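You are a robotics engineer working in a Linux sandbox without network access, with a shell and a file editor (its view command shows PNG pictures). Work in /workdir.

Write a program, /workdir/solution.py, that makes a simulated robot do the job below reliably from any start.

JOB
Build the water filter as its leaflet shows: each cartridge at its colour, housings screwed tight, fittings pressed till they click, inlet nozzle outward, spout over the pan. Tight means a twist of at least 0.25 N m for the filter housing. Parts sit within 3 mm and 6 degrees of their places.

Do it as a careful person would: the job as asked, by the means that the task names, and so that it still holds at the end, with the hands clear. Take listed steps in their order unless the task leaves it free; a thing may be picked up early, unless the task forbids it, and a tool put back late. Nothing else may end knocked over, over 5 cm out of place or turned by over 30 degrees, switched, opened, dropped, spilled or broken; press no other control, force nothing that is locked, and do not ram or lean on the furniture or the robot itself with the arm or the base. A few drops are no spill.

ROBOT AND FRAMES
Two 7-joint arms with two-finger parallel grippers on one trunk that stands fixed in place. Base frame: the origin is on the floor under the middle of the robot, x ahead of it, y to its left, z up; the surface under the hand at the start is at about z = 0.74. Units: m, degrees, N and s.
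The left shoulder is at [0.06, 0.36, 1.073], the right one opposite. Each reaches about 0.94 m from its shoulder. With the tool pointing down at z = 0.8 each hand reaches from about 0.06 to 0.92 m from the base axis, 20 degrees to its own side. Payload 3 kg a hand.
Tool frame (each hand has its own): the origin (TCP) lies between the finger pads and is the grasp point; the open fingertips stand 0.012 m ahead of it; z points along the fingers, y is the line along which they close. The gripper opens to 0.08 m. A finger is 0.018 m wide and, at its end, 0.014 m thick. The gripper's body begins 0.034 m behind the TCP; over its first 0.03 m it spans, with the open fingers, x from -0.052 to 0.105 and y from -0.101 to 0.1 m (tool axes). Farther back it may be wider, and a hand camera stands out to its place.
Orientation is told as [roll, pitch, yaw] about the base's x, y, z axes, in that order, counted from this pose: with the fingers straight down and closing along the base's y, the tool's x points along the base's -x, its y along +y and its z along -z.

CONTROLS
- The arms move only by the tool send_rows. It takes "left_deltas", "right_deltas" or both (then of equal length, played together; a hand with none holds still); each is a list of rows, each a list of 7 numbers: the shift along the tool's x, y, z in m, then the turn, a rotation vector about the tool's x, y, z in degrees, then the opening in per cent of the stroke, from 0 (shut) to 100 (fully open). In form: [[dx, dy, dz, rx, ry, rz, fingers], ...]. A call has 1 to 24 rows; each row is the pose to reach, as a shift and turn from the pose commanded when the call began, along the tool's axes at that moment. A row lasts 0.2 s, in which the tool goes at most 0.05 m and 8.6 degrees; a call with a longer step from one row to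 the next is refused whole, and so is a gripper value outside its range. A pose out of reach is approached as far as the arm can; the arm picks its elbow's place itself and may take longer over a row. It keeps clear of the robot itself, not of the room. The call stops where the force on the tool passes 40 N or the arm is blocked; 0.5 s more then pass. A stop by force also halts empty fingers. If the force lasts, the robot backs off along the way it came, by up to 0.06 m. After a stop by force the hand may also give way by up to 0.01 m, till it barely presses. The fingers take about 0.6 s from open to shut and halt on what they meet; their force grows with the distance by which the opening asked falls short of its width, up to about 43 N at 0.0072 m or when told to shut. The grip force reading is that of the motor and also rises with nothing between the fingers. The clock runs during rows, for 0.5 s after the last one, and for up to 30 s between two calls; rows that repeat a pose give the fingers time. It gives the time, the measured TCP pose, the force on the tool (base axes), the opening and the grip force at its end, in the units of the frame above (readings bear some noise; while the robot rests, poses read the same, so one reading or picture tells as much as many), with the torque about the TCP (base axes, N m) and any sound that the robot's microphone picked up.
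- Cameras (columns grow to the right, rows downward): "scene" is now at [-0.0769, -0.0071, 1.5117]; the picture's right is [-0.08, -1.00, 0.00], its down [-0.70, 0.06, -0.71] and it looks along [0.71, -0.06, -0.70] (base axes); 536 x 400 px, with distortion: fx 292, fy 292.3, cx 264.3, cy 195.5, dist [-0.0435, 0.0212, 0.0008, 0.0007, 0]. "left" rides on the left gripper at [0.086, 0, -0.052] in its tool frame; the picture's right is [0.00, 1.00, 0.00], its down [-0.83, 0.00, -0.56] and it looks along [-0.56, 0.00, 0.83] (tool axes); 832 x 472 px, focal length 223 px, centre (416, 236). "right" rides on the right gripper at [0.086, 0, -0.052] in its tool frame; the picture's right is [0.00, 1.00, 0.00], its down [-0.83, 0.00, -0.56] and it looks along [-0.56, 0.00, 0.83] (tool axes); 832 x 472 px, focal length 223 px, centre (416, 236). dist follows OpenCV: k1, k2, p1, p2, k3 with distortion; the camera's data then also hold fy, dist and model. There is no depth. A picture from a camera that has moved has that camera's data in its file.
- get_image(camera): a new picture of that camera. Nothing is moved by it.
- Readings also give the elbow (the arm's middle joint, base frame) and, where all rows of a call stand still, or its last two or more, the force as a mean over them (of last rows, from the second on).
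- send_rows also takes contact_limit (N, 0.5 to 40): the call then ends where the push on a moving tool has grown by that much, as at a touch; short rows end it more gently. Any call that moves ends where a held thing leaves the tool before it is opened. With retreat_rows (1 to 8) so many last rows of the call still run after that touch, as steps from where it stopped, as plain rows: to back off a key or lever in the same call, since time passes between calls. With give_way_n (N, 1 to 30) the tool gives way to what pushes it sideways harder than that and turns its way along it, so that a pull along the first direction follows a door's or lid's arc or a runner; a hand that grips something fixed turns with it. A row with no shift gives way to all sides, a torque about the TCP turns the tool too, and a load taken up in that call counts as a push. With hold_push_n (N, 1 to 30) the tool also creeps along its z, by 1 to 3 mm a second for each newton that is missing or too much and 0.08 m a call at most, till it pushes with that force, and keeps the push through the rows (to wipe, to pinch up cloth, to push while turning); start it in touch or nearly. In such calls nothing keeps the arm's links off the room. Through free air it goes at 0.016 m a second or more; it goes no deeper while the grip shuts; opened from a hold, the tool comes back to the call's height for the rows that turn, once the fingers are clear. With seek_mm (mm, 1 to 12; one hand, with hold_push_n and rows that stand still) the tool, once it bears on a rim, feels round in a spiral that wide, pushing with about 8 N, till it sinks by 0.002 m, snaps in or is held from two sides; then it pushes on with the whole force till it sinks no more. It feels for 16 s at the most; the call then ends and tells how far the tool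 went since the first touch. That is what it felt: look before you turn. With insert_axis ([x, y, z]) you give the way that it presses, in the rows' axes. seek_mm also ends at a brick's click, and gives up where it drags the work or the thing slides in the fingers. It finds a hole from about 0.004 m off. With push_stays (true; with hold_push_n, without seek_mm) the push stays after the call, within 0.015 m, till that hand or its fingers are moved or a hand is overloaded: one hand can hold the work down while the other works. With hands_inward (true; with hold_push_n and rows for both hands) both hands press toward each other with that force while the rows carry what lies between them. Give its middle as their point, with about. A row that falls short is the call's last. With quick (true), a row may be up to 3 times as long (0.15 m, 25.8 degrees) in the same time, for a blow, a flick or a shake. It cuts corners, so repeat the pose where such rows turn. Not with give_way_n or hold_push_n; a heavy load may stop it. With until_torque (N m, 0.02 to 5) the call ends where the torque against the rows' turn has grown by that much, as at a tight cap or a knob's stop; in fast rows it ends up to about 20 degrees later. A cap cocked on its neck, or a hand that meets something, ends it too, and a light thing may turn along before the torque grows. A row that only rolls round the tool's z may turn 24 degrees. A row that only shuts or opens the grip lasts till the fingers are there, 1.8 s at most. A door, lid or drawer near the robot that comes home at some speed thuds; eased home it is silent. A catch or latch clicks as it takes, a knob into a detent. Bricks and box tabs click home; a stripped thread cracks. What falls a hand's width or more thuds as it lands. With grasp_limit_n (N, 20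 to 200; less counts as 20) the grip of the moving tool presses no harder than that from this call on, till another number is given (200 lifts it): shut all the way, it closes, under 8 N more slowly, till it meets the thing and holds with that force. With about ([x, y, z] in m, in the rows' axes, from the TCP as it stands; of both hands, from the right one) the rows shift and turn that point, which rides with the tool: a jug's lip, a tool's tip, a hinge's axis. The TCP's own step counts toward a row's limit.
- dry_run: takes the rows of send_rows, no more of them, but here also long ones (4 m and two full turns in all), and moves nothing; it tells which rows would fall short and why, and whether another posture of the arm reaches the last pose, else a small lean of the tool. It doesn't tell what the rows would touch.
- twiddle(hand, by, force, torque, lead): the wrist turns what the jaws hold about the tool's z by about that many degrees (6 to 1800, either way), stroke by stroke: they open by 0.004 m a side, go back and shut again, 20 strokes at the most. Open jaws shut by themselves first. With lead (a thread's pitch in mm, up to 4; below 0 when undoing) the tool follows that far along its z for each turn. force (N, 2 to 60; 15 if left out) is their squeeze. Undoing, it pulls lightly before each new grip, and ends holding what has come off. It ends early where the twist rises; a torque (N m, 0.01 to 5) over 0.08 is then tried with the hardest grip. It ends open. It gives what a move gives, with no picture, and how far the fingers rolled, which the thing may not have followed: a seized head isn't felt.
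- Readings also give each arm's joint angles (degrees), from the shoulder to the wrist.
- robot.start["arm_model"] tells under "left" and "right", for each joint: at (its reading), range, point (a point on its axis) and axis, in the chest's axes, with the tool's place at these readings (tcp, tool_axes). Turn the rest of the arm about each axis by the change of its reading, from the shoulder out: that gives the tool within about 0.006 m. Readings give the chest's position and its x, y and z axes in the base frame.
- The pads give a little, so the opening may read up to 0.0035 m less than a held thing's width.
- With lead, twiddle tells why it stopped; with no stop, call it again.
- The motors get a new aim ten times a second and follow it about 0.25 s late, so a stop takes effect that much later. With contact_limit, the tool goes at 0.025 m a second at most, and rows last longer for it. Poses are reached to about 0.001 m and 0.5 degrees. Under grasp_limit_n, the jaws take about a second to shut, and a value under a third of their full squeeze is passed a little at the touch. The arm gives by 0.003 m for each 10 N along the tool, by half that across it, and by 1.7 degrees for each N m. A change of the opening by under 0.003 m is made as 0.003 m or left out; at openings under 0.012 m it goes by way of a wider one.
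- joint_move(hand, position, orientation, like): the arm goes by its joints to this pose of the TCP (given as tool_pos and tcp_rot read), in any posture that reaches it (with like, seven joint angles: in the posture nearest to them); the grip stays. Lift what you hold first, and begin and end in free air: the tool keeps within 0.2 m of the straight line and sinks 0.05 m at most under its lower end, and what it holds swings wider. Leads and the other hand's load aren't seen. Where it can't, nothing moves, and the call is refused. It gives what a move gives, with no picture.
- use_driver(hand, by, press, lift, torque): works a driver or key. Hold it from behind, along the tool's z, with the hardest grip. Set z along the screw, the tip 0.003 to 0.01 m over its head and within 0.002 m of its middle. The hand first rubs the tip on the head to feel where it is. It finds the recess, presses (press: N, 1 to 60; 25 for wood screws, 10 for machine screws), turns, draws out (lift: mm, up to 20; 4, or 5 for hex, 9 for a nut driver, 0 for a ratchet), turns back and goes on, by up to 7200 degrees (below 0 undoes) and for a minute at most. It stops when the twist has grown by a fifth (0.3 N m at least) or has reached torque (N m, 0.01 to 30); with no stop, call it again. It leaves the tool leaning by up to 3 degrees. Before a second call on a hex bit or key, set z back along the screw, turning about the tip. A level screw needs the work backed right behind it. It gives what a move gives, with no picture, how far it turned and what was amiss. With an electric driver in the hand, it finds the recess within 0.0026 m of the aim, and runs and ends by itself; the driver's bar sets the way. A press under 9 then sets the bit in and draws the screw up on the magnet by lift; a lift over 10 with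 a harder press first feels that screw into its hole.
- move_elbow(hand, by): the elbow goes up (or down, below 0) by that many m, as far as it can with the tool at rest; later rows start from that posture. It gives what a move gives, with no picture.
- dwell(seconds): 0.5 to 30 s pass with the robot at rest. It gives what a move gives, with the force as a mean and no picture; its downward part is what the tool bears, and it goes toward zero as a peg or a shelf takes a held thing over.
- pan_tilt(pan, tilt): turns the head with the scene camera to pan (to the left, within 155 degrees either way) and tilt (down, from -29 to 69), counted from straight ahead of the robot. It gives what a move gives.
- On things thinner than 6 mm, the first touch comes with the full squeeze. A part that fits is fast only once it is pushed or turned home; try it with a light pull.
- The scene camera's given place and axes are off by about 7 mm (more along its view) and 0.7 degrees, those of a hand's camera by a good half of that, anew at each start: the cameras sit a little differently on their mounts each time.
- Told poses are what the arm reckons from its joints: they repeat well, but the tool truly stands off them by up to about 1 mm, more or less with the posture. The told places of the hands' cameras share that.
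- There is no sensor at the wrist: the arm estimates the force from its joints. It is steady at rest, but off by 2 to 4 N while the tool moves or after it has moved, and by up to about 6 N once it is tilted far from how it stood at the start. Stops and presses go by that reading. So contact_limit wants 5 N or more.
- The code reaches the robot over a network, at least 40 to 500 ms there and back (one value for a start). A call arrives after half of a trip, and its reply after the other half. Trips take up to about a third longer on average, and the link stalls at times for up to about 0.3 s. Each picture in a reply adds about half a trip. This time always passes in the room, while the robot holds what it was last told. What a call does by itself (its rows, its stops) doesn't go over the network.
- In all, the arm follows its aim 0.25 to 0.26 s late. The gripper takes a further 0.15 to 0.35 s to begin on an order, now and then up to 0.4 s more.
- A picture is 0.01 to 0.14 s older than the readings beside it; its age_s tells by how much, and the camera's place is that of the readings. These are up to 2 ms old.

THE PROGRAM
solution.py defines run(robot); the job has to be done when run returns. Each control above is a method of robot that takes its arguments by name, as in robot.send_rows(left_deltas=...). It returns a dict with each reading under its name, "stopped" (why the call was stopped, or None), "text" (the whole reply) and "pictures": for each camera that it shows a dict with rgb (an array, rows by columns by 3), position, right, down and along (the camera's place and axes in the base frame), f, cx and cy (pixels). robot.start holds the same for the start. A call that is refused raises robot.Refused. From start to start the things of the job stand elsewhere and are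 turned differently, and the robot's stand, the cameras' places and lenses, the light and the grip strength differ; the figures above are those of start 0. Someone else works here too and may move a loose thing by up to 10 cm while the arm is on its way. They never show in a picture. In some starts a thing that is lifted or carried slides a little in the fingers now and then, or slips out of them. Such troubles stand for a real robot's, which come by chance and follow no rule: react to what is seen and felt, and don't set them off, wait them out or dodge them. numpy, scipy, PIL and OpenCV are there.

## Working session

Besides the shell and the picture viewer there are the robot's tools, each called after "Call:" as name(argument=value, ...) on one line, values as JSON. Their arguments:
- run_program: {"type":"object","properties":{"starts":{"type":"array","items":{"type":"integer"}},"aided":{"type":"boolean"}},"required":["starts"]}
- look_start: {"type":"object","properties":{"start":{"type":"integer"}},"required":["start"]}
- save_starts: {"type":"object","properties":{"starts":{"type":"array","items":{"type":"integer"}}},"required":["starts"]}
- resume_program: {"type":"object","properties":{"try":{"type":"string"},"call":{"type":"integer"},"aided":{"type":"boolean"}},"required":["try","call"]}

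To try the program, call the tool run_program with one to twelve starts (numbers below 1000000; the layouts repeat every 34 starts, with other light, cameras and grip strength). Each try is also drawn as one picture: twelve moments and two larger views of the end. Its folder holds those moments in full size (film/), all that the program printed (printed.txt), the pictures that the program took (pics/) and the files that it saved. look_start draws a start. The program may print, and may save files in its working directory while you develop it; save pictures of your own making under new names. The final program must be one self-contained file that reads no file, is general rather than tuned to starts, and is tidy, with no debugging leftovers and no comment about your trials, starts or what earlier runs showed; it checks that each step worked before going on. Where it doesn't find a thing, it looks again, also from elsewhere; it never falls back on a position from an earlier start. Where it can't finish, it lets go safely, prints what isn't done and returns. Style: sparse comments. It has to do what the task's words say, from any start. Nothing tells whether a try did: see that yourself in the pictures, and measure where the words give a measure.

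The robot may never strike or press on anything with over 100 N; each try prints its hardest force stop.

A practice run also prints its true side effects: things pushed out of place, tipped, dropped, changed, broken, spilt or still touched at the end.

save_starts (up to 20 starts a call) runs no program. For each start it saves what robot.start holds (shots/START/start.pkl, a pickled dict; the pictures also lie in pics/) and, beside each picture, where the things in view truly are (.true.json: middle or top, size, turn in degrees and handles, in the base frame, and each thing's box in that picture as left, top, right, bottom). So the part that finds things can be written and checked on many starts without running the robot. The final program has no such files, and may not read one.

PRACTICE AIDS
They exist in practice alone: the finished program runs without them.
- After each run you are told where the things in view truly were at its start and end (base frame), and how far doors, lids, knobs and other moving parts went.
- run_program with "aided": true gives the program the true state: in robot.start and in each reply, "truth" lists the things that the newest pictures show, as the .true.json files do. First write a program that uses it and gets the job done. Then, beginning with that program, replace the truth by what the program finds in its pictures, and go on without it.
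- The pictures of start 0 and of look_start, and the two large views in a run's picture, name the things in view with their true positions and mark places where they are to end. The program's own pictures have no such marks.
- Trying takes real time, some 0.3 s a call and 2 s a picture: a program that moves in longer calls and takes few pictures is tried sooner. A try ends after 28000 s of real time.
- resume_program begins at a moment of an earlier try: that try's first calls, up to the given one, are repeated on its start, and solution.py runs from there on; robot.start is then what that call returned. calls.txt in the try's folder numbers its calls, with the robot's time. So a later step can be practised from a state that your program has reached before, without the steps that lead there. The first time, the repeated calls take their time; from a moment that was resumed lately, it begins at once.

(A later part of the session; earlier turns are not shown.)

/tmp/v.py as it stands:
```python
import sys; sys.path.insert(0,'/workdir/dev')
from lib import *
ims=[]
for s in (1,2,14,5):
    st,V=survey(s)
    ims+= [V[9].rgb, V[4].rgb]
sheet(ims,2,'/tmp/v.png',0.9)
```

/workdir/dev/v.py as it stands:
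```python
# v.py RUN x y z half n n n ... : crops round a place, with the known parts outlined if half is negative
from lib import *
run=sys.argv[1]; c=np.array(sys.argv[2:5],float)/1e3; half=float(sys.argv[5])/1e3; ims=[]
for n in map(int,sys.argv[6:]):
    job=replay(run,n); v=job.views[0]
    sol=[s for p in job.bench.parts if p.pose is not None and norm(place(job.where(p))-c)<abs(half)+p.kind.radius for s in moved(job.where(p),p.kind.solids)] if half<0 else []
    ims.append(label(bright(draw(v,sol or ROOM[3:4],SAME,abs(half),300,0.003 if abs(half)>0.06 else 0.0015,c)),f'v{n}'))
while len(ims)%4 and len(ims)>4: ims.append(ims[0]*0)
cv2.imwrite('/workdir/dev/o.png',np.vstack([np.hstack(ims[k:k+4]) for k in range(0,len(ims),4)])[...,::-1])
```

```bash
cd /workdir; cat dev/brief.sh dev/sum.sh dev/lg.sh; grep -v '^    c' runs/031_start21/log.txt | grep -v audit | cut -c1-150 | sed -n '45,150p'
```

```text
#!/bin/bash
# only the seats that had trouble or extra steps
for r in "$@"; do echo "--- $r"; dev/sum.sh $r | grep -v "^MISSING \[\]" | grep "<\|MR\|SEARCH\| P\| C\|CUT\|END\|Error\|MISSING\|SCR.*SCR" | sed 's/ off \[.*\] turn/ /; s/(c\([0-9]*\))/\1/g; s/part slipped out of the fingers/slip/g; s/filter housing/hous/g; s/arm was stopped on its way: stopped in/stopped/g' | cut -c1-${W:-520}; done
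#!/bin/bash
# compact story of a run: one line per seat
awk '/^ TAKE/ {printf " %s:%s(%s)", substr($2,1,1), ($3 ~ /sediment|carbon|mineral|link|spout/ && $4 !~ /collar/ ? substr($3,1,5) : substr($4,1,5)), $(NF-3); next}
/^ PRESS/ {printf " P"} /^ CENTRE/ {printf " C"} /^ SCREW/ {printf " SCR"} /^ SEARCH/ {printf " SEARCH"} /^ MAKE_ROOM/ {printf " MR"}
/^ TROUBLE/ {s=$0; sub(/ TROUBLE (the )?/,"",s); printf " <%s>", substr(s,1,44)}
/^DONE/ {s=$0; sub(/DONE [a-z]+ /,"",s); sub(/ t[0-9.]+ r.*/,"",s); gsub(/ +/," ",s); print " => " s}
/^(MISSING|CUT|END|Traceback|[A-Za-z]*Error)/ {print}' /workdir/runs/$1/log.txt | sed 's/(\[/(/g'
#!/bin/bash
# lg.sh RUN level(0 top,1 skills,2 fits,3 details,4 calls) [from call] [to call]
awk -v L=${2:-1} -v A=${3:-0} -v B=${4:-99999} '{ if (match($0,/\[c[0-9]+ /)) c=substr($0,RSTART+2,RLENGTH-3)+0; else if (match($0,/^    c[0-9]+ /)) c=substr($0,6,RLENGTH-6)+0; match($0,/^ */); if (c>=A && c<=B && (RLENGTH<=L || (L>=2 && $0 ~ /! / && $0 !~ /touch/))) print }' /workdir/runs/$1/log.txt | cut -c1-${W:-260}
  carried to (-50.0 92.0 797.7) tilt 0 lean 90 [c97 t188.9 r456 u83]
  INHAND v19 (-7.5 0.0 5.6) d [ 0.1  0.  -0.2] r [ 0.  -0.1  0. ] #0 q 0.82 e 0.72 f 0.42 s 1.0 lead 1.00
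   register [-0.3  0. ] -2.1 n 1331 e 0.75
   lower 6 N -> 1.5 clicks 0 xy [ 0.4 -0.4]
   lower 20 N -> 0.1 clicks 1 xy [0.4 0.1]
== link tube (-50.0 92.0 797.7) [c106 t204.6 r466 u83]
DONE link tube off [0. 0. 0.] turn 0.0 [c106 t204.6 r466 u83]
== link tube (-50.0 26.0 797.7) [c106 t204.6 r466 u83]
  plan direct link tube (115.6 1.8 756.6) tilt 90  none 3.2s
  plan stand link tube (115.6 1.8 756.6) tilt 90  none 4.0s
  plan fetch link tube (115.6 1.8 756.6) tilt 90  3.8 l w51+6 lean 0 6.1s
 TAKE fetch link tube 11.8 l w51+6 lean 0 tcp (-6.0 0.0 -6.4) [c106 t204.6 r480 u87]
  LOCATE v[20, 21] link tube (115.6 1.8 756.6) -> (115.4 1.6 756.6) tilt 90 turn 0.2 q 0.83 e 0.73 f 0.90 s 2.2 lead 1.00
  INHAND v22 (-6.5 0.0 5.9) d [-0.1  0.1 -0.2] r [ 0.   0.4 -0.1] #0 q 0.80 e 0.70 f 0.59 s 0.9 lead 1.00
 SET_DOWN  [c127 t238.1 r495 u89]
  carried to (-160.0 0.0 747.9) tilt 90 lean 0 [c130 t244.9 r500 u90]
   lower 5 N -> 0.3 clicks 1 xy [0.4 0.3]
  LOCATE v[23, 24] link tube (-159.6 0.3 748.2) -> (-159.4 1.0 747.6) tilt 90 turn 0.0 q 0.86 e 0.76 f 0.90 s 2.5 lead 1.00
== link tube (-50.0 26.0 797.7) [c139 t258.7 r509 u91]
  plan direct link tube (-159.4 1.0 747.6) tilt 90  none 5.9s
  plan stand link tube (-159.4 1.0 747.6) tilt 90  4.4 l w51+16 lean 15 4.6s
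 TAKE stand link tube 8.4 l w51+16 lean 15 tcp (-8.0 0.0 9.6) [c139 t258.7 r520 u94]
  LOCATE v[25, 26] link tube (-159.4 1.0 747.6) -> (-158.5 0.6 747.6) tilt 90 turn 0.2 q 0.81 e 0.71 f 0.95 s 2.3 lead 1.00
  INHAND v27 (-6.4 0.0 10.0) d [-0.4  0.  -0.9] r [ 0.2  0.5 -0.1] #0 q 0.84 e 0.74 f 0.55 s 0.8 lead 1.00
 SET_DOWN  [c159 t292.1 r535 u95]
  carried to (-40.0 -135.0 795.7) tilt 0 lean 75 [c163 t301.0 r540 u96]
   lower 5 N -> -0.7 clicks 1 xy [0.4 0.1]
  LOCATE v[28, 29] link tube (-39.6 -134.9 795.0) -> (-40.0 -135.2 795.4) tilt 0 turn 0.1 q 0.89 e 0.79 f 0.56 s 2.0 lead 1.00
== link tube (-50.0 26.0 797.7) [c175 t320.3 r553 u98]
  plan direct link tube (-40.0 -135.2 795.4) tilt 0  0.4 l w10+16 lean 0 12.1s
 TAKE direct link tube 0.4 l w10+16 lean 0 tcp (0.0 0.0 9.4) [c175 t320.3 r565 u101]
  LOCATE v[30, 31] link tube (-40.0 -135.2 795.4) -> (-39.6 -135.3 795.4) tilt 0 turn 0.2 q 0.77 e 0.67 f 0.87 s 1.4 lead 0.90
  INHAND v32 (-0.4 0.0 9.9) d [-0.1 -0.1  0.1] r [ 0.3  0.1 -0.1] #0 q 0.79 e 0.69 f 0.69 s 0.8 lead 1.00
 INSERT link tube [c192 t346.7 r577 u102]
  carried to (-50.0 26.0 797.7) tilt 0 lean 0 [c194 t350.9 r580 u103]
  INHAND v33 (-0.5 -0.1 10.1) d [-0.2 -0.   0.1] r [ 0.3  0.  -0.1] #0 q 0.84 e 0.74 f 0.69 s 0.8 lead 1.00
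   register [-0.3 -0.5] -0.8 n 1067 e 0.68
   lower 6 N -> 2.1 clicks 1 xy [ 0.7 -0.3]
   lower 20 N -> 0.7 clicks 2 xy [ 0.  -0.3]
== link tube (-50.0 26.0 797.7) [c202 t366.0 r589 u103]
DONE link tube off [0. 0. 0.] turn 0.0 [c202 t366.0 r589 u103]
== inlet sieve (-50.0 150.0 792.5) [c202 t366.0 r589 u103]
  plan direct inlet sieve (0.6 -431.7 755.6) tilt 35  none 1.7s
  plan stand inlet sieve (0.6 -431.7 755.6) tilt 35  4.5 r w11+10 lean 27 2.9s
 TAKE stand inlet sieve 8.5 r w11+10 lean 27 tcp (0.8 8.0 2.3) [c202 t366.0 r593 u105]
  LOCATE v[34, 35] inlet sieve (0.6 -431.7 755.6) -> (1.6 -430.8 757.5) tilt 35 turn 1.1 q 0.54 e 0.44 f 0.89 s 0.5 lead 0.27
 TROUBLE the fingers have missed the inlet sieve
 RECOVER inlet sieve [c219 t394.3 r609 u105]
== inlet sieve (-50.0 150.0 792.5) [c222 t402.6 r612 u106]
  plan direct inlet sieve (1.6 -430.8 757.5) tilt 35  none 2.5s
  plan stand inlet sieve (1.6 -430.8 757.5) tilt 35  6.5 r w11+16 lean 27 3.7s
 TAKE stand inlet sieve 10.5 r w11+16 lean 27 tcp (0.6 8.0 2.3) [c222 t402.6 r618 u107]
  LOCATE v[36, 37] inlet sieve (1.6 -430.8 757.5) -> (7.4 -428.3 761.5) tilt 5 turn 34.3 q 0.78 e 0.68 f 0.90 s 0.5 lead 0.48
 STUDY inlet sieve [c230 t413.1 r623 u108]
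  LOCATE v[36, 38, 39, 40] inlet sieve (7.4 -428.3 761.5) -> (8.5 -432.8 750.4) tilt 90 turn 89.9 q 0.78 e 0.68 f 0.91 s 3.5 lead 0.79
 TROUBLE the inlet sieve lies otherwise than it seemed
 RECOVER inlet sieve [c241 t430.2 r636 u109]
== inlet sieve (-50.0 150.0 792.5) [c242 t433.1 r636 u110]
  plan direct inlet sieve (8.5 -432.8 750.4) tilt 90  none 2.4s
  plan stand inlet sieve (8.5 -432.8 750.4) tilt 90  6.5 r w11+10 lean 45 2.6s
 TAKE stand inlet sieve 10.5 r w11+10 lean 45 tcp (0.5 -10.0 9.1) [c242 t433.1 r641 u111]
  LOCATE v[41, 42] inlet sieve (8.5 -432.8 750.4) -> (9.1 -433.4 754.5) tilt 90 turn 2.2 q 0.80 e 0.70 f 0.93 s 1.6 lead 0.07
 TROUBLE the fingers have missed the inlet sieve
 RECOVER inlet sieve [c256 t456.7 r651 u111]
== inlet sieve (-50.0 150.0 792.5) [c258 t463.7 r653 u111]
  plan direct inlet sieve (9.1 -433.4 754.5) tilt 90  13.2 l w11+16 lean 37 4.0s
  plan stand inlet sieve (9.1 -433.4 754.5) tilt 90  5.0 r w11+10 lean 30 5.1s
 TAKE stand inlet sieve 9.0 r w11+10 lean 30 tcp (0.4 -8.0 9.1) [c258 t463.7 r662 u114]
  LOCATE v[43, 44] inlet sieve (9.1 -433.4 754.5) -> (9.3 -432.9 750.4) tilt 71 turn 19.4 q 0.84 e 0.74 f 0.87 s 1.5 lead 1.00
 STUDY inlet sieve [c268 t479.8 r670 u114]
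  LOCATE v[43, 45, 46, 47] inlet sieve (9.3 -432.9 750.4) -> (8.8 -432.6 747.0) tilt 91 turn 20.3 q 0.88 e 0.78 f 0.94 s 4.2 lead 1.00
 TROUBLE the inlet sieve lies otherwise than it seemed
 RECOVER inlet sieve [c281 t501.1 r683 u116]
 RECONSIDER inlet sieve [c282 t503.9 r683 u116]
== inlet sieve (-50.0 150.0 792.5) [c283 t506.6 r685 u116]
  plan direct inlet sieve (8.8 -432.6 747.0) tilt 91  none 0.3s
  plan stand inlet sieve (8.8 -432.6 747.0) tilt 91  none 0.6s
  plan fetch inlet sieve (8.8 -432.6 747.0) tilt 91  none 1.5s
 MAKE_ROOM  [c283 t506.6 r687 u118]
  plan direct inlet sieve (8.8 -432.6 747.0) tilt 91 w/o none 0.5s
  plan stand inlet sieve (8.8 -432.6 747.0) tilt 91 w/o none 0.7s
  plan fetch inlet sieve (8.8 -432.6 747.0) tilt 91 w/o none 1.5s
 STUDY inlet sieve [c283 t506.6 r690 u119]
  LOCATE v[48, 49, 50, 51] inlet sieve (8.8 -432.6 747.0) -> (8.9 -432.4 746.9) tilt 91 turn 0.6 q 0.81 e 0.71 f 0.89 s 4.9 lead 1.00
 TROUBLE the inlet sieve can't be got at
 RECOVER inlet sieve [c298 t532.3 r707 u121]
== inlet sieve (-50.0 150.0 792.5) [c299 t535.4 r707 u121]
  plan direct inlet sieve (8.9 -432.4 746.9) tilt 91  none 0.6s
  plan stand inlet sieve (8.9 -432.4 746.9) tilt 91  none 0.9s
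  plan fetch inlet sieve (8.9 -432.4 746.9) tilt 91  none 1.2s
 MAKE_ROOM  [c299 t535.4 r710 u122]
  plan direct inlet sieve (8.9 -432.4 746.9) tilt 91 w/o none 0.7s
  plan stand inlet sieve (8.9 -432.4 746.9) tilt 91 w/o none 0.9s
  plan fetch inlet sieve (8.9 -432.4 746.9) tilt 91 w/o none 1.4s
 STUDY inlet sieve [c299 t535.4 r713 u124]
  LOCATE v[52, 53, 54, 55] inlet sieve (8.9 -432.4 746.9) -> (9.1 -432.4 747.1) tilt 91 turn 0.8 q 0.80 e 0.70 f 0.91 s 5.0 lead 1.00
 TROUBLE the inlet sieve can't be got at
 RECOVER inlet sieve [c312 t556.4 r725 u126]
== inlet sieve (-50.0 150.0 792.5) [c313 t559.1 r726 u126]
  plan direct inlet sieve (9.1 -432.4 747.1) tilt 91  none 0.8s
  plan stand inlet sieve (9.1 -432.4 747.1) tilt 91  none 0.4s
  plan fetch inlet sieve (9.1 -432.4 747.1) tilt 91  none 0.8s
 MAKE_ROOM  [c313 t559.1 r728 u127]
  plan direct inlet sieve (9.1 -432.4 747.1) tilt 91 w/o none 0.4s
  plan stand inlet sieve (9.1 -432.4 747.1) tilt 91 w/o none 0.7s
  plan fetch inlet sieve (9.1 -432.4 747.1) tilt 91 w/o none 1.4s
```

```bash
cd /workdir; dev/py dev/v.py 031_start21 2 -431 752 35 34 35 36 37 38 41 42 43 44 45 46 47; for r in 22 23 26; do W=900 dev/brief.sh 031_start$r; done
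```

```text
--- 031_start22
 f:link41 <fingers have missed the link tube> f:link59 <link tube lies otherwise than it seemed> f:link84 <fingers have missed the link tube> f:link100 <link tube lies otherwise than it seemed> f:link126 d:link160 => tube  0.0 [c192
 MR s:housi192 f:link225 s:link257 d:link292 => tube  0.0 [c323
 MR MR <flush stopper can't be got at> MR MR <flush stopper can't be got at> MR MR <flush stopper can't be got at> MR MR <flush stopper can't be got at> MR MR <flush stopper can't be got at> MR MR <flush stopper can't be got at> MR MR <flush stopper can't be got at> MR MR <flush stopper can't be got at> MR MR <flush stopper can't be got at> MR MR <flush stopper can't be got at> MR MR <flush stopper can't be got at> f:stopp606 <stopped row 1>CUT SHORT
END [c620 t1421.2 r1962 u489]
--- 031_start23
 f:link41 d:link73 <stopped row 2> => tube  0.0 [c105
 MR <link tube can't be got at> MR <link tube can't be got at> MR <link tube can't be got at> MR <link tube can't be got at> MR <link tube can't be got at> MR <link tube can't be got at> MR <link tube can't be got at> MR <link tube can't be got at> MR <link tube can't be got at> MR <link tube can't be got at> MR <link tube can't be got at> MR <link tube can't be got at> d:sieve347 => sieve  2.4 [c390
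 MR <link tube can't be got at> MR <link tube can't be got at> MR <link tube can't be got at>CUT SHORT
END [c527 t914.0 r1652 u407]
--- 031_start26
 MR s:housi242 f:stopp274 d:stopp304 => stopper  0.0 [c343
 d:ring614 P => ring  0.1 [c664
 d:housi975 <place is out of reach> SEARCH <place is out of reach> SEARCH <place is out of reach> SEARCH <place is out of reach> SEARCH <place is out of reach> SEARCH <place is out of reach> SEARCH <place is out of reach> SEARCH <place is out of reach> SEARCH <place is out of reach> SEARCH <place is out of reach> SEARCH <place is out of reach> SEARCH <place is out of reach> SEARCH <place is out of reach> SEARCH <place is out of reach> SEARCH <place is out of reach> SEARCH <place is out of reach>CUT SHORT
END [c1001 t1922.5 r2238 u534]
```

View /workdir/dev/o.png

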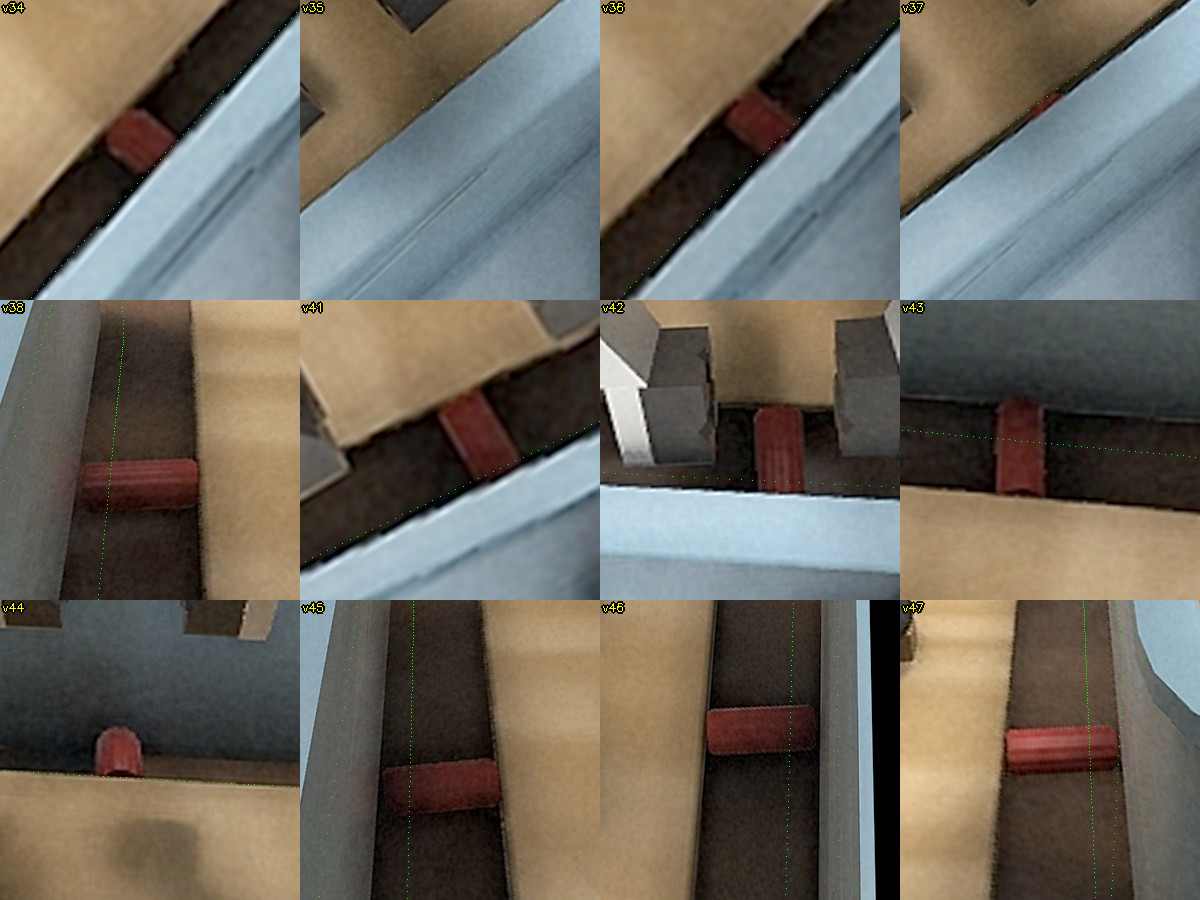

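```bash
cd /workdir; for r in 21 22 23; do grep "FOUND" runs/031_start$r/log.txt | cut -c9-60 | sed 's/ least.*//' | tr '\n' ';'; echo; echo; done; W=150 dev/lg.sh 031_start22 2 323 400 | grep -v "w/o" | head -30;  W=150 dev/lg.sh 031_start23 2 105 130 | grep -v "w/o" | head -20; W=190 dev/lg.sh 031_start26 4 975 1003 | head -60
```

```text
mineral cartridge (66.1 371.8 796.5) tilt 0 az -93 l;filter housing (168.5 393.0 774.5) tilt 90 az -62 le;filter housing (137.1 276.9 809.5) tilt 0 az -51 lea;filter housing (136.9 188.9 809.5) tilt 0 az -159 le;carbon cartridge (65.0 221.1 796.5) tilt 0 az -163 l;sediment cartridge (61.4 282.0 796.5) tilt 0 az 131 ;spout (152.2 -186.5 829.9) tilt 3 az -145;sealing ring (-45.0 340.4 760.0) tilt 0 az 142;sealing ring (-45.1 250.1 760.0) tilt 0 az 137;sealing ring (50.4 -365.4 760.0) tilt 0 az -72;spout collar (135.4 -330.2 762.5) tilt 0 az -38 leas;drip pan (-55.0 -240.3 758.0) tilt 0 az -98;tap knob (33.9 -273.4 757.5) tilt 0 az -125;link tube (115.6 1.8 756.6) tilt 90 az -143;link tube (196.8 -56.6 751.9) tilt 90 az -132;drip grid (-75.0 -346.0 761.3) tilt 0 az 93;inlet elbow (140.9 -414.2 762.6) tilt 90 az -163 lea;inlet sieve (0.6 -431.7 755.6) tilt 35 az -101;tap valve (218.9 127.9 748.8) tilt 90 az 74;flush stopper (208.0 177.3 747.7) tilt 90 az 118 lea;mineral cartridge (66.2 372.6 796.5) tilt 0 az -103 ;filter housing (168.5 393.6 774.7) tilt 90 az -63 le;filter housing (137.2 277.5 809.5) tilt 0 az 36 leas;filter housing (137.3 189.5 809.5) tilt 0 az -137 le;carbon cartridge (65.4 221.8 796.5) tilt 0 az 179 le;sediment cartridge (61.4 282.7 796.5) tilt 180 az -5;spout (152.8 -185.9 829.9) tilt 2 az -149;sealing ring (-44.8 341.0 760.0) tilt 0 az 85;sealing ring (-44.6 250.9 760.0) tilt 0 az 32;sealing ring (50.5 -365.5 760.0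) tilt 0 az -128 leas;spout collar (135.5 -330.1 762.5) tilt 0 az 95;drip pan (-54.7 -240.6 758.0) tilt 0 az 136;tap knob (34.0 -273.4 757.5) tilt 0 az -122;drip grid (-75.4 -345.6 761.3) tilt 0 az 97;inlet elbow (141.1 -414.2 762.6) tilt 90 az -163 lea;inlet sieve (7.7 -432.2 750.3) tilt 110 az -75;tap valve (219.2 128.5 748.7) tilt 90 az 75;flush stopper (208.1 177.6 747.8) tilt 90 az 118 lea;

mineral cartridge (65.7 370.7 796.5) tilt 0 az 32 le;filter housing (137.2 277.1 809.5) tilt 0 az -26 lea;filter housing (137.0 189.2 809.5) tilt 0 az -18 lea;filter housing (137.3 365.4 809.5) tilt 0 az -30 lea;carbon cartridge (48.9 215.1 796.5) tilt 0 az 164 le;sediment cartridge (29.4 302.5 796.5) tilt 0 az 110 ;spout (152.4 -186.5 829.9) tilt 3 az -134;sealing ring (-45.1 340.9 760.0) tilt 0 az 61;sealing ring (-44.9 250.5 760.0) tilt 0 az 59;sealing ring (50.3 -365.2 760.0) tilt 0 az -75;spout collar (135.5 -330.0 762.5) tilt 0 az 42;drip pan (-58.8 -230.5 758.0) tilt 0 az 115;tap knob (124.3 -405.8 757.5) tilt 0 az 107;link tube (209.1 19.3 747.6) tilt 90 az 147;link tube (184.3 111.8 752.7) tilt 81 az -119;drip grid (-168.6 -164.6 752.3) tilt 0 az 18;inlet sieve (79.9 -313.8 762.0) tilt 0 az 29;tap valve (195.0 -197.0 749.8) tilt 77 az -168;flush stopper (206.5 -240.5 747.7) tilt 90 az 161 le;inlet elbow (50.2 -250.0 769.0) tilt 0 az -128;

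mineral cartridge (22.0 354.0 796.5) tilt 0 az -96 l;filter housing (189.6 267.9 774.2) tilt 97 az 43 lea;filter housing (137.0 189.1 809.5) tilt 0 az -149 le;carbon cartridge (75.1 243.2 796.5) tilt 0 az -172 l;sediment cartridge (84.2 302.6 796.5) tilt 0 az 138 ;spout (152.5 -185.9 829.9) tilt 2 az -153;filter housing (163.2 360.5 776.6) tilt 90 az -155 l;sealing ring (-45.1 340.5 760.0) tilt 0 az 119;sealing ring (-45.0 250.3 760.0) tilt 0 az 97;sealing ring (50.2 -365.6 760.0) tilt 0 az -66;spout collar (135.4 -330.4 762.5) tilt 0 az 50;drip pan (-91.4 -243.2 757.8) tilt 15 az 180;tap knob (153.2 -274.4 757.5) tilt 0 az -148;link tube (211.9 -90.1 747.6) tilt 90 az 0;link tube (212.1 104.2 747.6) tilt 90 az 144;drip grid (-95.3 -381.9 761.3) tilt 0 az -168;inlet elbow (50.0 -250.2 769.0) tilt 0 az -160;inlet sieve (191.1 -413.4 753.0) tilt 0 az 52;tap valve (176.1 50.8 757.7) tilt 90 az -20;flush stopper (144.6 -138.7 756.8) tilt 90 az 15 lea;mineral cartridge (22.0 353.5 796.5) tilt 180 az 67 ;filter housing (136.7 187.9 809.5) tilt 0 az 125 lea;filter housing (189.3 267.0 773.9) tilt 97 az 42 lea;carbon cartridge (74.9 242.3 796.5) tilt 0 az -152 l;sediment cartridge (84.0 301.7 796.5) tilt 0 az 137 ;spout (152.2 -186.0 829.9) tilt 2 az -152;filter housing (163.0 359.6 776.6) tilt 90 az -155 l;sealing ring (-45.0 339.7 760.0) tilt 0 az 80;sealing ring (-44.9 249.4 760.0) tilt 0 az 47;sealing ring (51.0 -366.0 760.0) tilt 0 az -81;spout collar (136.1 -330.7 762.5) tilt 0 az -24 leas;drip pan (-91.9 -243.8 757.7) tilt 16 az -180;tap knob (153.9 -274.6 757.5) tilt 0 az -121;link tube (211.6 103.3 747.6) tilt 90 az 144;drip grid (-93.8 -383.1 761.3) tilt 0 az 145;inlet elbow (50.7 -250.6 769.0) tilt 0 az -140;tap valve (175.8 50.0 757.8) tilt 90 az -19;flush stopper (144.0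 -138.7 756.7) tilt 90 az 9 leas;

== link tube (-50.0 26.0 797.7) [c323 t641.0 r1009 u219]
DONE link tube off [0. 0. 0.] turn 0.0 [c323 t641.0 r1009 u219]
== inlet sieve (-50.0 150.0 792.5) [c323 t641.0 r1009 u219]
  plan direct inlet sieve (79.9 -313.8 762.0) tilt 0  2.3 r w11+16 lean 15 45.6s
 TAKE direct inlet sieve 2.3 r w11+16 lean 15 tcp (-1.2 1.6 15.9) [c323 t641.0 r1054 u229]
  LOCATE v[53, 54] inlet sieve (79.9 -313.8 762.0) -> (79.9 -313.7 762.0) tilt 0 turn 0.0 q 0.89 e 0.79 f 0.93 s 1.7 lead 1.00
  INHAND v55 (5.4 0.0 15.2) d [-0.9 -0.1 -0.9] r [ 0.  -0.1 -0. ] #1 q 0.80 e 0.70 f 0.78 s 1.1 lead 1.00
 INSERT inlet sieve [c344 t683.3 r1073 u230]
  carried to (-50.0 150.0 792.5) tilt 0 lean 15 [c347 t691.3 r1079 u231]
  INHAND v56 (4.5 -0.1 14.3) d [ 0.8 -0.   0.9] r [ 0.  0. -0.] #2 q 0.64 e 0.54 f 0.89 s 1.1 lead 1.00
  LOCATE v[57, 58] inlet sieve (-49.8 150.2 791.9) -> (-49.8 151.0 791.7) tilt 8 turn 8.1 q 0.72 e 0.62 f 0.90 s 1.4 lead 1.00
== inlet sieve (-50.0 150.0 792.5) [c363 t718.7 r1097 u233]
DONE inlet sieve off [ 0.2  1.  -0.8] turn 8.0 [c363 t718.7 r1097 u233]
== flush stopper (-50.0 -24.0 794.7) [c363 t718.7 r1097 u233]
  plan direct flush stopper (206.5 -240.5 747.7) tilt 90  none 4.2s
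  plan stand flush stopper (206.5 -240.5 747.7) tilt 90  none 3.6s
  plan fetch flush stopper (206.5 -240.5 747.7) tilt 90  none 11.4s
 MAKE_ROOM  [c363 t718.7 r1117 u237]
  plan stand spout (152.4 -186.5 829.9) tilt 3  none 0.0s
  plan fetch spout (152.4 -186.5 829.9) tilt 3  none 15.6s
 MAKE_ROOM  [c363 t718.7 r1152 u249]
 STUDY flush stopper [c363 t718.7 r1161 u254]
  LOCATE v[59, 60, 61, 62] flush stopper (206.5 -240.5 747.7) -> (207.1 -241.1 747.7) tilt 90 turn 0.9 q 0.65 e 0.55 f 0.87 s 5.5 lead 0.81
 TROUBLE the flush stopper can't be got at
 RECOVER flush stopper [c384 t780.4 r1189 u257]
== flush stopper (-50.0 -24.0 794.7) [c385 t783.4 r1190 u257]
  plan direct flush stopper (207.1 -241.1 747.7) tilt 90  none 0.8s
  plan stand flush stopper (207.1 -241.1 747.7) tilt 90  none 0.8s
  plan fetch flush stopper (207.1 -241.1 747.7) tilt 90  none 5.3s
 MAKE_ROOM  [c385 t783.4 r1197 u261]
== link tube (-50.0 92.0 797.7) [c105 t180.0 r521 u105]
DONE link tube off [0. 0. 0.] turn 0.0 [c105 t180.0 r521 u105]
== link tube (-50.0 26.0 797.7) [c105 t180.0 r521 u105]
  plan direct link tube (212.1 104.2 747.6) tilt 90  none 0.7s
  plan stand link tube (212.1 104.2 747.6) tilt 90  none 0.6s
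  plan fetch link tube (212.1 104.2 747.6) tilt 90  none 11.1s
 MAKE_ROOM  [c105 t180.0 r533 u110]
 STUDY link tube [c105 t180.0 r546 u114]
== filter housing (40.0 40.0 844.0) [c975 t1874.8 r2014 u350]
DONE filter housing off [-0.5  0.7 -0.1] turn 0.6 [c975 t1874.8 r2014 u350]
== filter housing (40.0 -45.0 844.0) [c975 t1874.8 r2014 u350]
  plan direct filter housing (223.3 299.2 768.2) tilt 90  6.4 l w51+6 lean 37 3.4s
 TAKE direct filter housing 6.4 l w51+6 lean 37 tcp (3.8 -7.0 6.8) [c975 t1874.8 r2017 u353]
    c976 1879.7 l send_  p=(15.3 -70.0 930.1) F=[0.0, -4.0, -3.0] gap=72.7 
    c977 1881.1 l send_  p=(15.3 -70.0 930.0) F=[0.0, -4.0, -2.0] gap=56.9 
    c978 1882.6 l send_  p=(3.1 -69.7 960.1) F=[1.0, -3.0, -2.0] gap=56.9 
    c979 1884.6 l joint  p=(90.9 67.1 942.3) F=[0.0, -4.0, -1.0] gap=56.9 dq=1 
    c980 1886.6 l joint  p=(132.7 184.9 943.9) F=[-0.0, -6.0, -3.0] gap=56.9 dq=1 
    c981 1888.7 l joint  p=(139.7 276.9 960.4) F=[-0.0, -4.0, -3.0] gap=56.9 dq=2 
    c982 1889.9 l dwell  p=(139.9 276.8 960.3) F=[-0.0, -4.0, -3.0] gap=56.9 
   audit v160 filt 0.61/0.82/1.2
    c984 1892.9 l send_  p=(201.2 277.5 807.0) F=[0.0, -5.0, -1.0] gap=56.9 
    c985 1894.2 l dwell  p=(201.1 277.4 807.1) F=[1.0, -5.0, -1.0] gap=56.9 
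  LOCATE v[160, 161] filter housing (223.3 299.2 768.2) -> (223.5 299.5 768.8) tilt 90 turn 0.0 q 0.69 e 0.59 f 0.85 s 2.8 lead 1.00
   audit v161 filt 0.59/0.85/1.5
    c987 1896.4 l send_  p=(200.8 277.1 808.1) F=[1.0, -4.0, -2.0] gap=56.9 
    c988 1897.5 l send_  p=(209.3 284.4 794.2) F=[1.0, -4.0, -1.0] gap=56.9 
    c989 1899.7 l send_ {'contact_limit': 9} p=(217.8 291.3 779.1) F=[0.0, -5.0, -1.0] gap=56.9 
    c990 1901.2 l send_ {'contact_limit': 7} p=(218.9 292.5 776.1) F=[0.0, -5.0, -1.0] gap=56.9 
    c991 1902.9 l send_  p=(219.8 292.8 775.6) F=[-0.0, -5.0, -1.0] gap=52.2 
    c992 1904.4 l send_ {'contact_limit': 10} p=(219.9 292.9 783.6) F=[1.0, -6.0, -1.0] gap=52.2 
    c993 1905.6 l send_ {'contact_limit': 9} p=(220.0 292.9 787.5) F=[1.0, -6.0, -2.0] gap=52.2 
    c994 1906.8 l send_  p=(219.4 293.3 816.2) F=[0.0, -4.0, -4.0] gap=52.2 
    c995 1908.0 l dwell  p=(219.5 293.1 816.2) F=[0.0, -4.0, -4.0] gap=52.2 
  INHAND v162 (-3.2 0.0 9.7) d [-0.2 -0.1  1.2] r [ 0.   0.1 -0. ] #2 q 0.86 e 0.76 f 0.94 s 2.3 lead 1.00
 INSERT filter housing [c996 t1908.0 r2031 u355]
 TROUBLE the place is out of reach
 RECOVER filter housing [c996 t1908.0 r2035 u356]
 SET_DOWN  [c996 t1908.0 r2035 u356]
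 trouble in set_down the place is out of reach
    c997 1915.8 l send_ {'contact_limit': 5} p=(219.2 292.6 775.5) F=[1.0, -5.0, 0.0] gap=52.2 ! ['stopped in row 12 (left hand): touch']
    c998 1917.1 l send_  p=(219.1 292.6 775.3) F=[1.0, -5.0, -0.0] gap=60.1 
    c999 1919.3 l send_ {'contact_limit': 9} p=(210.9 285.8 790.3) F=[2.0, -4.0, -2.0] gap=60.1 
    c1000 1920.5 l send_  p=(199.2 276.1 810.7) F=[1.0, -6.0, -1.0] gap=60.1 
    c1001 1922.5 l send_  p=(199.0 277.0 929.5) F=[1.0, -5.0, -2.0] gap=60.1 
== filter housing (40.0 -45.0 844.0) [c1001 t1922.5 r2043 u359]
 SEARCH filter housing [c1001 t1922.5 r2043 u359]
 TROUBLE the place is out of reach
 RECOVER filter housing [c1001 t1922.5 r2054 u370]
== filter housing (40.0 -45.0 844.0) [c1001 t1922.5 r2054 u370]
 SEARCH filter housing [c1001 t1922.5 r2054 u370]
 TROUBLE the place is out of reach
 RECOVER filter housing [c1001 t1922.5 r2065 u381]
== filter housing (40.0 -45.0 844.0) [c1001 t1922.5 r2065 u381]
 SEARCH filter housing [c1001 t1922.5 r2065 u381]
 TROUBLE the place is out of reach
 RECOVER filter housing [c1001 t1922.5 r2076 u392]
 RECONSIDER filter housing [c1001 t1922.5 r2077 u392]
 RECOVER filter housing [c1001 t1922.5 r2078 u393]
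== filter housing (40.0 -45.0 844.0) [c1001 t1922.5 r2078 u393]
 SEARCH filter housing [c1001 t1922.5 r2078 u393]
 TROUBLE the place is out of reach
 RECOVER filter housing [c1001 t1922.5 r2089 u404]
== filter housing (40.0 -45.0 844.0) [c1001 t1922.5 r2089 u404]
 SEARCH filter housing [c1001 t1922.5 r2089 u404]
 TROUBLE the place is out of reach
 RECOVER filter housing [c1001 t1922.5 r2103 u416]
== filter housing (40.0 -45.0 844.0) [c1001 t1922.5 r2103 u416]
```

```bash
cd /workdir; cat src/f_plan.py
```

```text
# Choosing where to look from, and how to take a part so that it can be put where it has to go.


def viewpoints(arm, centre, size, screens, obstacles, others):
    """Tool poses from which the camera sees a thing past the screens, and from another side than the other eyes; with costs."""
    sides = [Z] + [(turn(Z, a) @ turn(Y, t))[:3, 2] for t in (20, 38, 55) for a in range(0, 360, 30)]
    eyes = np.array([centre + side * (0.115 + size) * k for side in sides for k in (1, 1.3, 1.7, 2.2)])
    probes = centre + DIRECTIONS[:100:5] * size * 0.6
    probes = probes[distance(screens, probes) > 0] if (distance(screens, probes) > 0).any() else probes
    costs = 6 * (cast(screens, eyes[:, None], probes - eyes[:, None]) < 0.98).mean(1) + 2 * np.log(norm(eyes - centre))
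    for other in others:
        costs += 3 * np.clip(1 - angle(eyes - centre, other - centre) / 55, 0, 1)
    turns = np.array([turn(Z, yaw) @ turn(Y, pitch) @ DOWN for yaw in range(0, 360, 30) for pitch in (0, 28)])
    tools = (shift(eyes)[:, None] @ turns @ shift(-place(arm.mount))).reshape(-1, 4, 4)
    costs = np.repeat(costs, len(turns)) + 0.3 * (1 + tools[:, 2, 2] > 0.01)
    local = apply(inverse(tools), probes)
    q = apply(inverse(arm.mount), local)
    hidden = cast(fingers(arm.gap) + PALM[:2], place(arm.mount), local - place(arm.mount)) < 1
    costs += 6 * (hidden | (abs(q[..., :2]) > q[..., 2:] * (1.3, 0.8)).any(-1)).mean(1)
    costs += 2 * norm(place(tools) - place(arm.pose)) + 0.35 * norm(rotvec(tools @ inverse(arm.pose)))
    best = np.argsort(costs)[:1200]
    best = best[arm.clearance(tools[best], obstacles) > 0.018]
    return tools[best], costs[best]


def comfort(rise):
    """The cost of a tool's lean, from how much its fingers point up: none straight down, and infinite from below."""
    lean = np.degrees(np.arccos(np.clip(-rise, -1, 1)))
    return np.where(lean < 100, (lean / 60) ** 2 + np.maximum(lean - 90, 0), np.inf)


def pad_depth(points):
    """How far points in the tool's frame lie inside the edges of the pads."""
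    return np.minimum(0.009 - abs(points[..., 0]), np.minimum(points[..., 2] + 0.006, 0.012 - points[..., 2]))


def holds(grips, pose, lean, step):
    """Families of tool poses, in a part's frame, that put the pads on its grips and differ in place only; with costs."""
    up = pose[2, :3]
    level = unit(np.cross(Z, up) + 1e-6 * X)
    for line, width, axis in grips:
        across = [axis, -axis] if axis is not None else turn(Z, np.arange(0, 360, step))[:, :3, :3] @ level
        length, along = norm(line[1] - line[0]), unit(line[1] - line[0])
        points = np.linspace(*line, int(length / 0.001) + 1)
        places = line.mean(0) + along * np.linspace(-1, 1, 23 if length > 0.005 else 29)[:, None] * (length / 2 + 0.012)
        for y in (y for y in across if abs(up @ y) < 0.6):
            aside = np.cross(y, along)
            tcps = (places[:, None] + aside * np.arange(-0.01, 0.011, 0.002)[:, None]).reshape(-1, 3)
            for R in turn(y, np.arange(0, 360, 15 if abs(up[2]) > 0.8 else 7.5))[:, :3, :3] @ np.c_[aside, y, along]:
                if -up @ R[:, 2] > np.cos(np.radians(lean)):
                    depth = pad_depth((points - tcps[:, None]) @ R)
                    span = np.clip(depth / 0.002, 0, 1).sum(1) * 0.001
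                    costs = 2 * np.clip(1 - span / min(length + 0.001, 0.013), 0, 1) + 2 * abs(up @ y)
                    costs += 2 * np.clip(1 - depth.max(1) / 0.007, 0, 1) ** 2 + 20 * abs((tcps - line[0]) @ aside)
                    costs += 15 * norm(np.cross(tcps, up)) + 15 * np.maximum(tcps @ up, 0)
                    costs += np.clip(1 - pad_depth((points - up * 0.004 - tcps[:, None]) @ R).max(1) / 0.004, 0, 1.5)
                    fit = (depth.max(1) > min(0.0022, length / 5)) & (span > (min(0.0045, length / 2) if length > 0.005 else 0))
                    if fit.any():
                        yield frame(R, tcps[fit]), costs[fit], width, line.mean(0)


def room_cost(room):
    return np.where(room > 0.0003, 1.5 * np.clip(1 - room / 0.003, 0, 1) ** 2 + 0.4 * np.clip(1 - room / 0.008, 0, 1), np.inf)


def backed(tools, way):
    """Tool poses drawn back between the planes of the pads: along the fingers where those point down, else as nearly upward as can be."""
    closing, back = tools[..., :3, 1], -tools[..., :3, 2]
    upward = unit(Z - closing * closing[..., 2:])
    share = np.clip((45 - angle(back, upward)) / 15, 0, 1)[..., None]
    return shift(unit(share * back + (1 - share) * upward) * np.asarray(way)[..., None]) @ tools


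def way_in(tools, gaps, obstacles, heights=(0, 0.007, 0.018, 0.035, 0.06)):
    """The least room round the open hand on its way down to each pose."""
    room = np.full(len(tools), 0.008)
    for height in heights:
        free = room > 0
        room[free] = np.minimum(room[free], hand_clearance(backed(tools[free], height), gaps[free], obstacles, 0.008))
    return room


def way_off(tools, widths, obstacles, sink=0.0):
    """The least room round the hand where it puts a part: shut and pushing that much deeper, then open on its way up."""
    shut = hand_clearance(lifted(tools, -sink), widths, obstacles, 0.001)
    return np.where(shut > 0.0003, way_in(tools, np.minimum(0.08, widths + 0.007), obstacles), shut)


def leading(groups, costs, count):
    """The cheapest few of each group, by index."""
    order = np.lexsort((costs, groups))
    rank = np.arange(len(order)) - np.searchsorted(groups[order], groups[order])
    return order[(rank < count) & np.isfinite(costs[order])]


class Plan:
    """How to move a part: the tool's pose on it before and after closing, the width and the opening there, and where it may go."""

    def __init__(self, cost, part, arm, posture, tool, closed, width, gap, goals):
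        self.cost, self.part, self.arm, self.posture, self.stage = cost, part, arm, posture, None
        self.tool, self.closed, self.width, self.gap, self.goals = tool, closed, width, gap, goals


class Planner:
    """Plans for one part as it lies now, up to some lean of the tool. Rough ones may take it endwise or askew."""

    def __init__(self, part, obstacles, arms, lean=92, rough=False):
        self.part, self.obstacles, self.arms, self.costs = part, obstacles, arms, np.zeros(0)
        kind, pose, families = part.kind, part.pose, []
        for tools, costs, width, middle in holds(kind.grips + kind.tips * rough, pose, lean, 5 if rough and kind in LARGE else 15):
            for skew in (0, -15, 15, -30, 30) if rough and abs(pose[2, 2]) < 0.8 and kind.radius < 0.04 else (0,):
                families.append((about(middle, turn(pose[2, :3], skew)) @ tools, tools, costs + abs(skew) / 20, costs * 0 + width))
        if not families:
            return
        middles, slack = np.array([frame(tools[0, :3, :3], place(tools).mean(0)) for tools, *_ in families]), 0.009 + kind.radius / 3
        likely = PALM_CLOUD.clearance(pose @ middles, obstacles, 1e-4 - slack) > -slack
        families = [family for family, keep in zip(families, likely) if keep] or families[:1]
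        tools, closed, costs, widths = (np.concatenate(column) for column in zip(*families))
        family = np.repeat(np.arange(len(families)), [len(f[0]) for f in families])
        costs += 1.5 * np.clip(1 - distance(kind.solids, place(closed @ arms[0].mount)) / 0.05, 0, 1)
        for failed in part.failed:
            costs += 2.5 * (norm(rotvec(pose @ tools @ inverse(failed))) < 0.3)
        k = np.flatnonzero(hand_clearance(pose @ tools, widths + 0.005, obstacles, 0.001) > 0.0003)
        k = k[hand_clearance(closed[k], widths[k] + 0.0005, kind.solids, 0.001) > -0.0003]
        k = k[leading(family[k], costs[k] + RANDOM.uniform(0, 0.4, len(k)), 8 if rough else 20)]
        gaps = np.minimum(0.08, widths[k] + np.array([0.024, 0.016, 0.01, 0.006])[:, None])
        totals = np.array([cost + room_cost(way_in(pose @ tools[k], gap, obstacles + moved(pose, kind.solids)))
                           for gap, cost in zip(gaps, (0.1, 0, 0.25, 0.7))])
        costs, gaps = totals.min(0) + costs[k] + comfort((pose @ tools[k])[:, 2, 2]), gaps[totals.argmin(0), np.arange(len(k))]
        first, strains = k[leading(family[k], costs, 1)], np.full((len(families), len(arms)), np.inf)
        if len(first):
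            strains[family[first]] = np.transpose([arm.postures(pose @ tools[first], obstacles)[1] for arm in arms])
        fit = np.isfinite(costs + strains[family[k]].min(1))
        self.costs, self.gaps, k = costs[fit], gaps[fit], k[fit]
        self.tools, self.closed, self.widths, self.family, self.strains = tools[k], closed[k], widths[k], family[k], strains[family[k]]

    def best(self, targets, extra, lean=1.0, sink=0.0):
        """The cheapest plan that brings the part to one of the targets, or None. The lean at the target is weighted."""
        if not len(targets) or not len(self.costs):
            return None
        bounds = self.costs[:, None] + lean * comfort(targets[:, 2, :3] @ self.closed[:, :3, 2].T).T + extra
        strains = 0.5 * np.minimum(*[strain[:, None] + arm.crossing(targets) for arm, strain in zip(self.arms, self.strains.T)])
        hopes = bounds + strains + RANDOM.uniform(0, 0.3, bounds.shape)
        order = np.argsort(hopes, None)[:np.isfinite(hopes).sum()]
        plans, tried = [], set()
        for first in range(0, min(len(order), 20000), 1000):
            k, t = np.unravel_index(order[first:first + 1000], bounds.shape)
            if plans and min(plan.cost for plan in plans) < hopes[k, t].min() + 1.5:
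                break
            room = way_off(targets[t] @ self.closed[k], self.widths[k], self.obstacles, sink)
            costs, pairs = bounds[k, t] + room_cost(room), self.family[k] * len(targets) + t
            best = sorted((n for n in leading(pairs, costs, 1) if pairs[n] not in tried), key=(costs + strains[k, t]).__getitem__)[:60]
            tried.update(pairs[best])
            plans += self.reachable(costs[best], k[best], targets[t[best]], (targets, extra)) if best else []
        return min(plans, key=lambda plan: plan.cost, default=None)

    def reachable(self, costs, chosen, targets, goals):
        plans = []
        ends = np.stack([self.part.pose @ self.tools[chosen], targets @ self.closed[chosen]], 1).reshape(-1, 4, 4)
        for arm in self.arms:
            q, strain = arm.postures(ends, self.obstacles)
            above = arm.converge(backed(ends, 0.04), q).reshape(-1, 2, 7)
            totals = costs + 0.5 * strain.reshape(-1, 2).sum(1) + 0.15 * np.ptp(above, axis=1).max(1)
            plans += [Plan(total, self.part, arm, postures[0], self.tools[k], self.closed[k], self.widths[k], self.gaps[k], goals)
                      for total, k, postures in zip(totals, chosen, above) if np.isfinite(total)]
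        return plans
```

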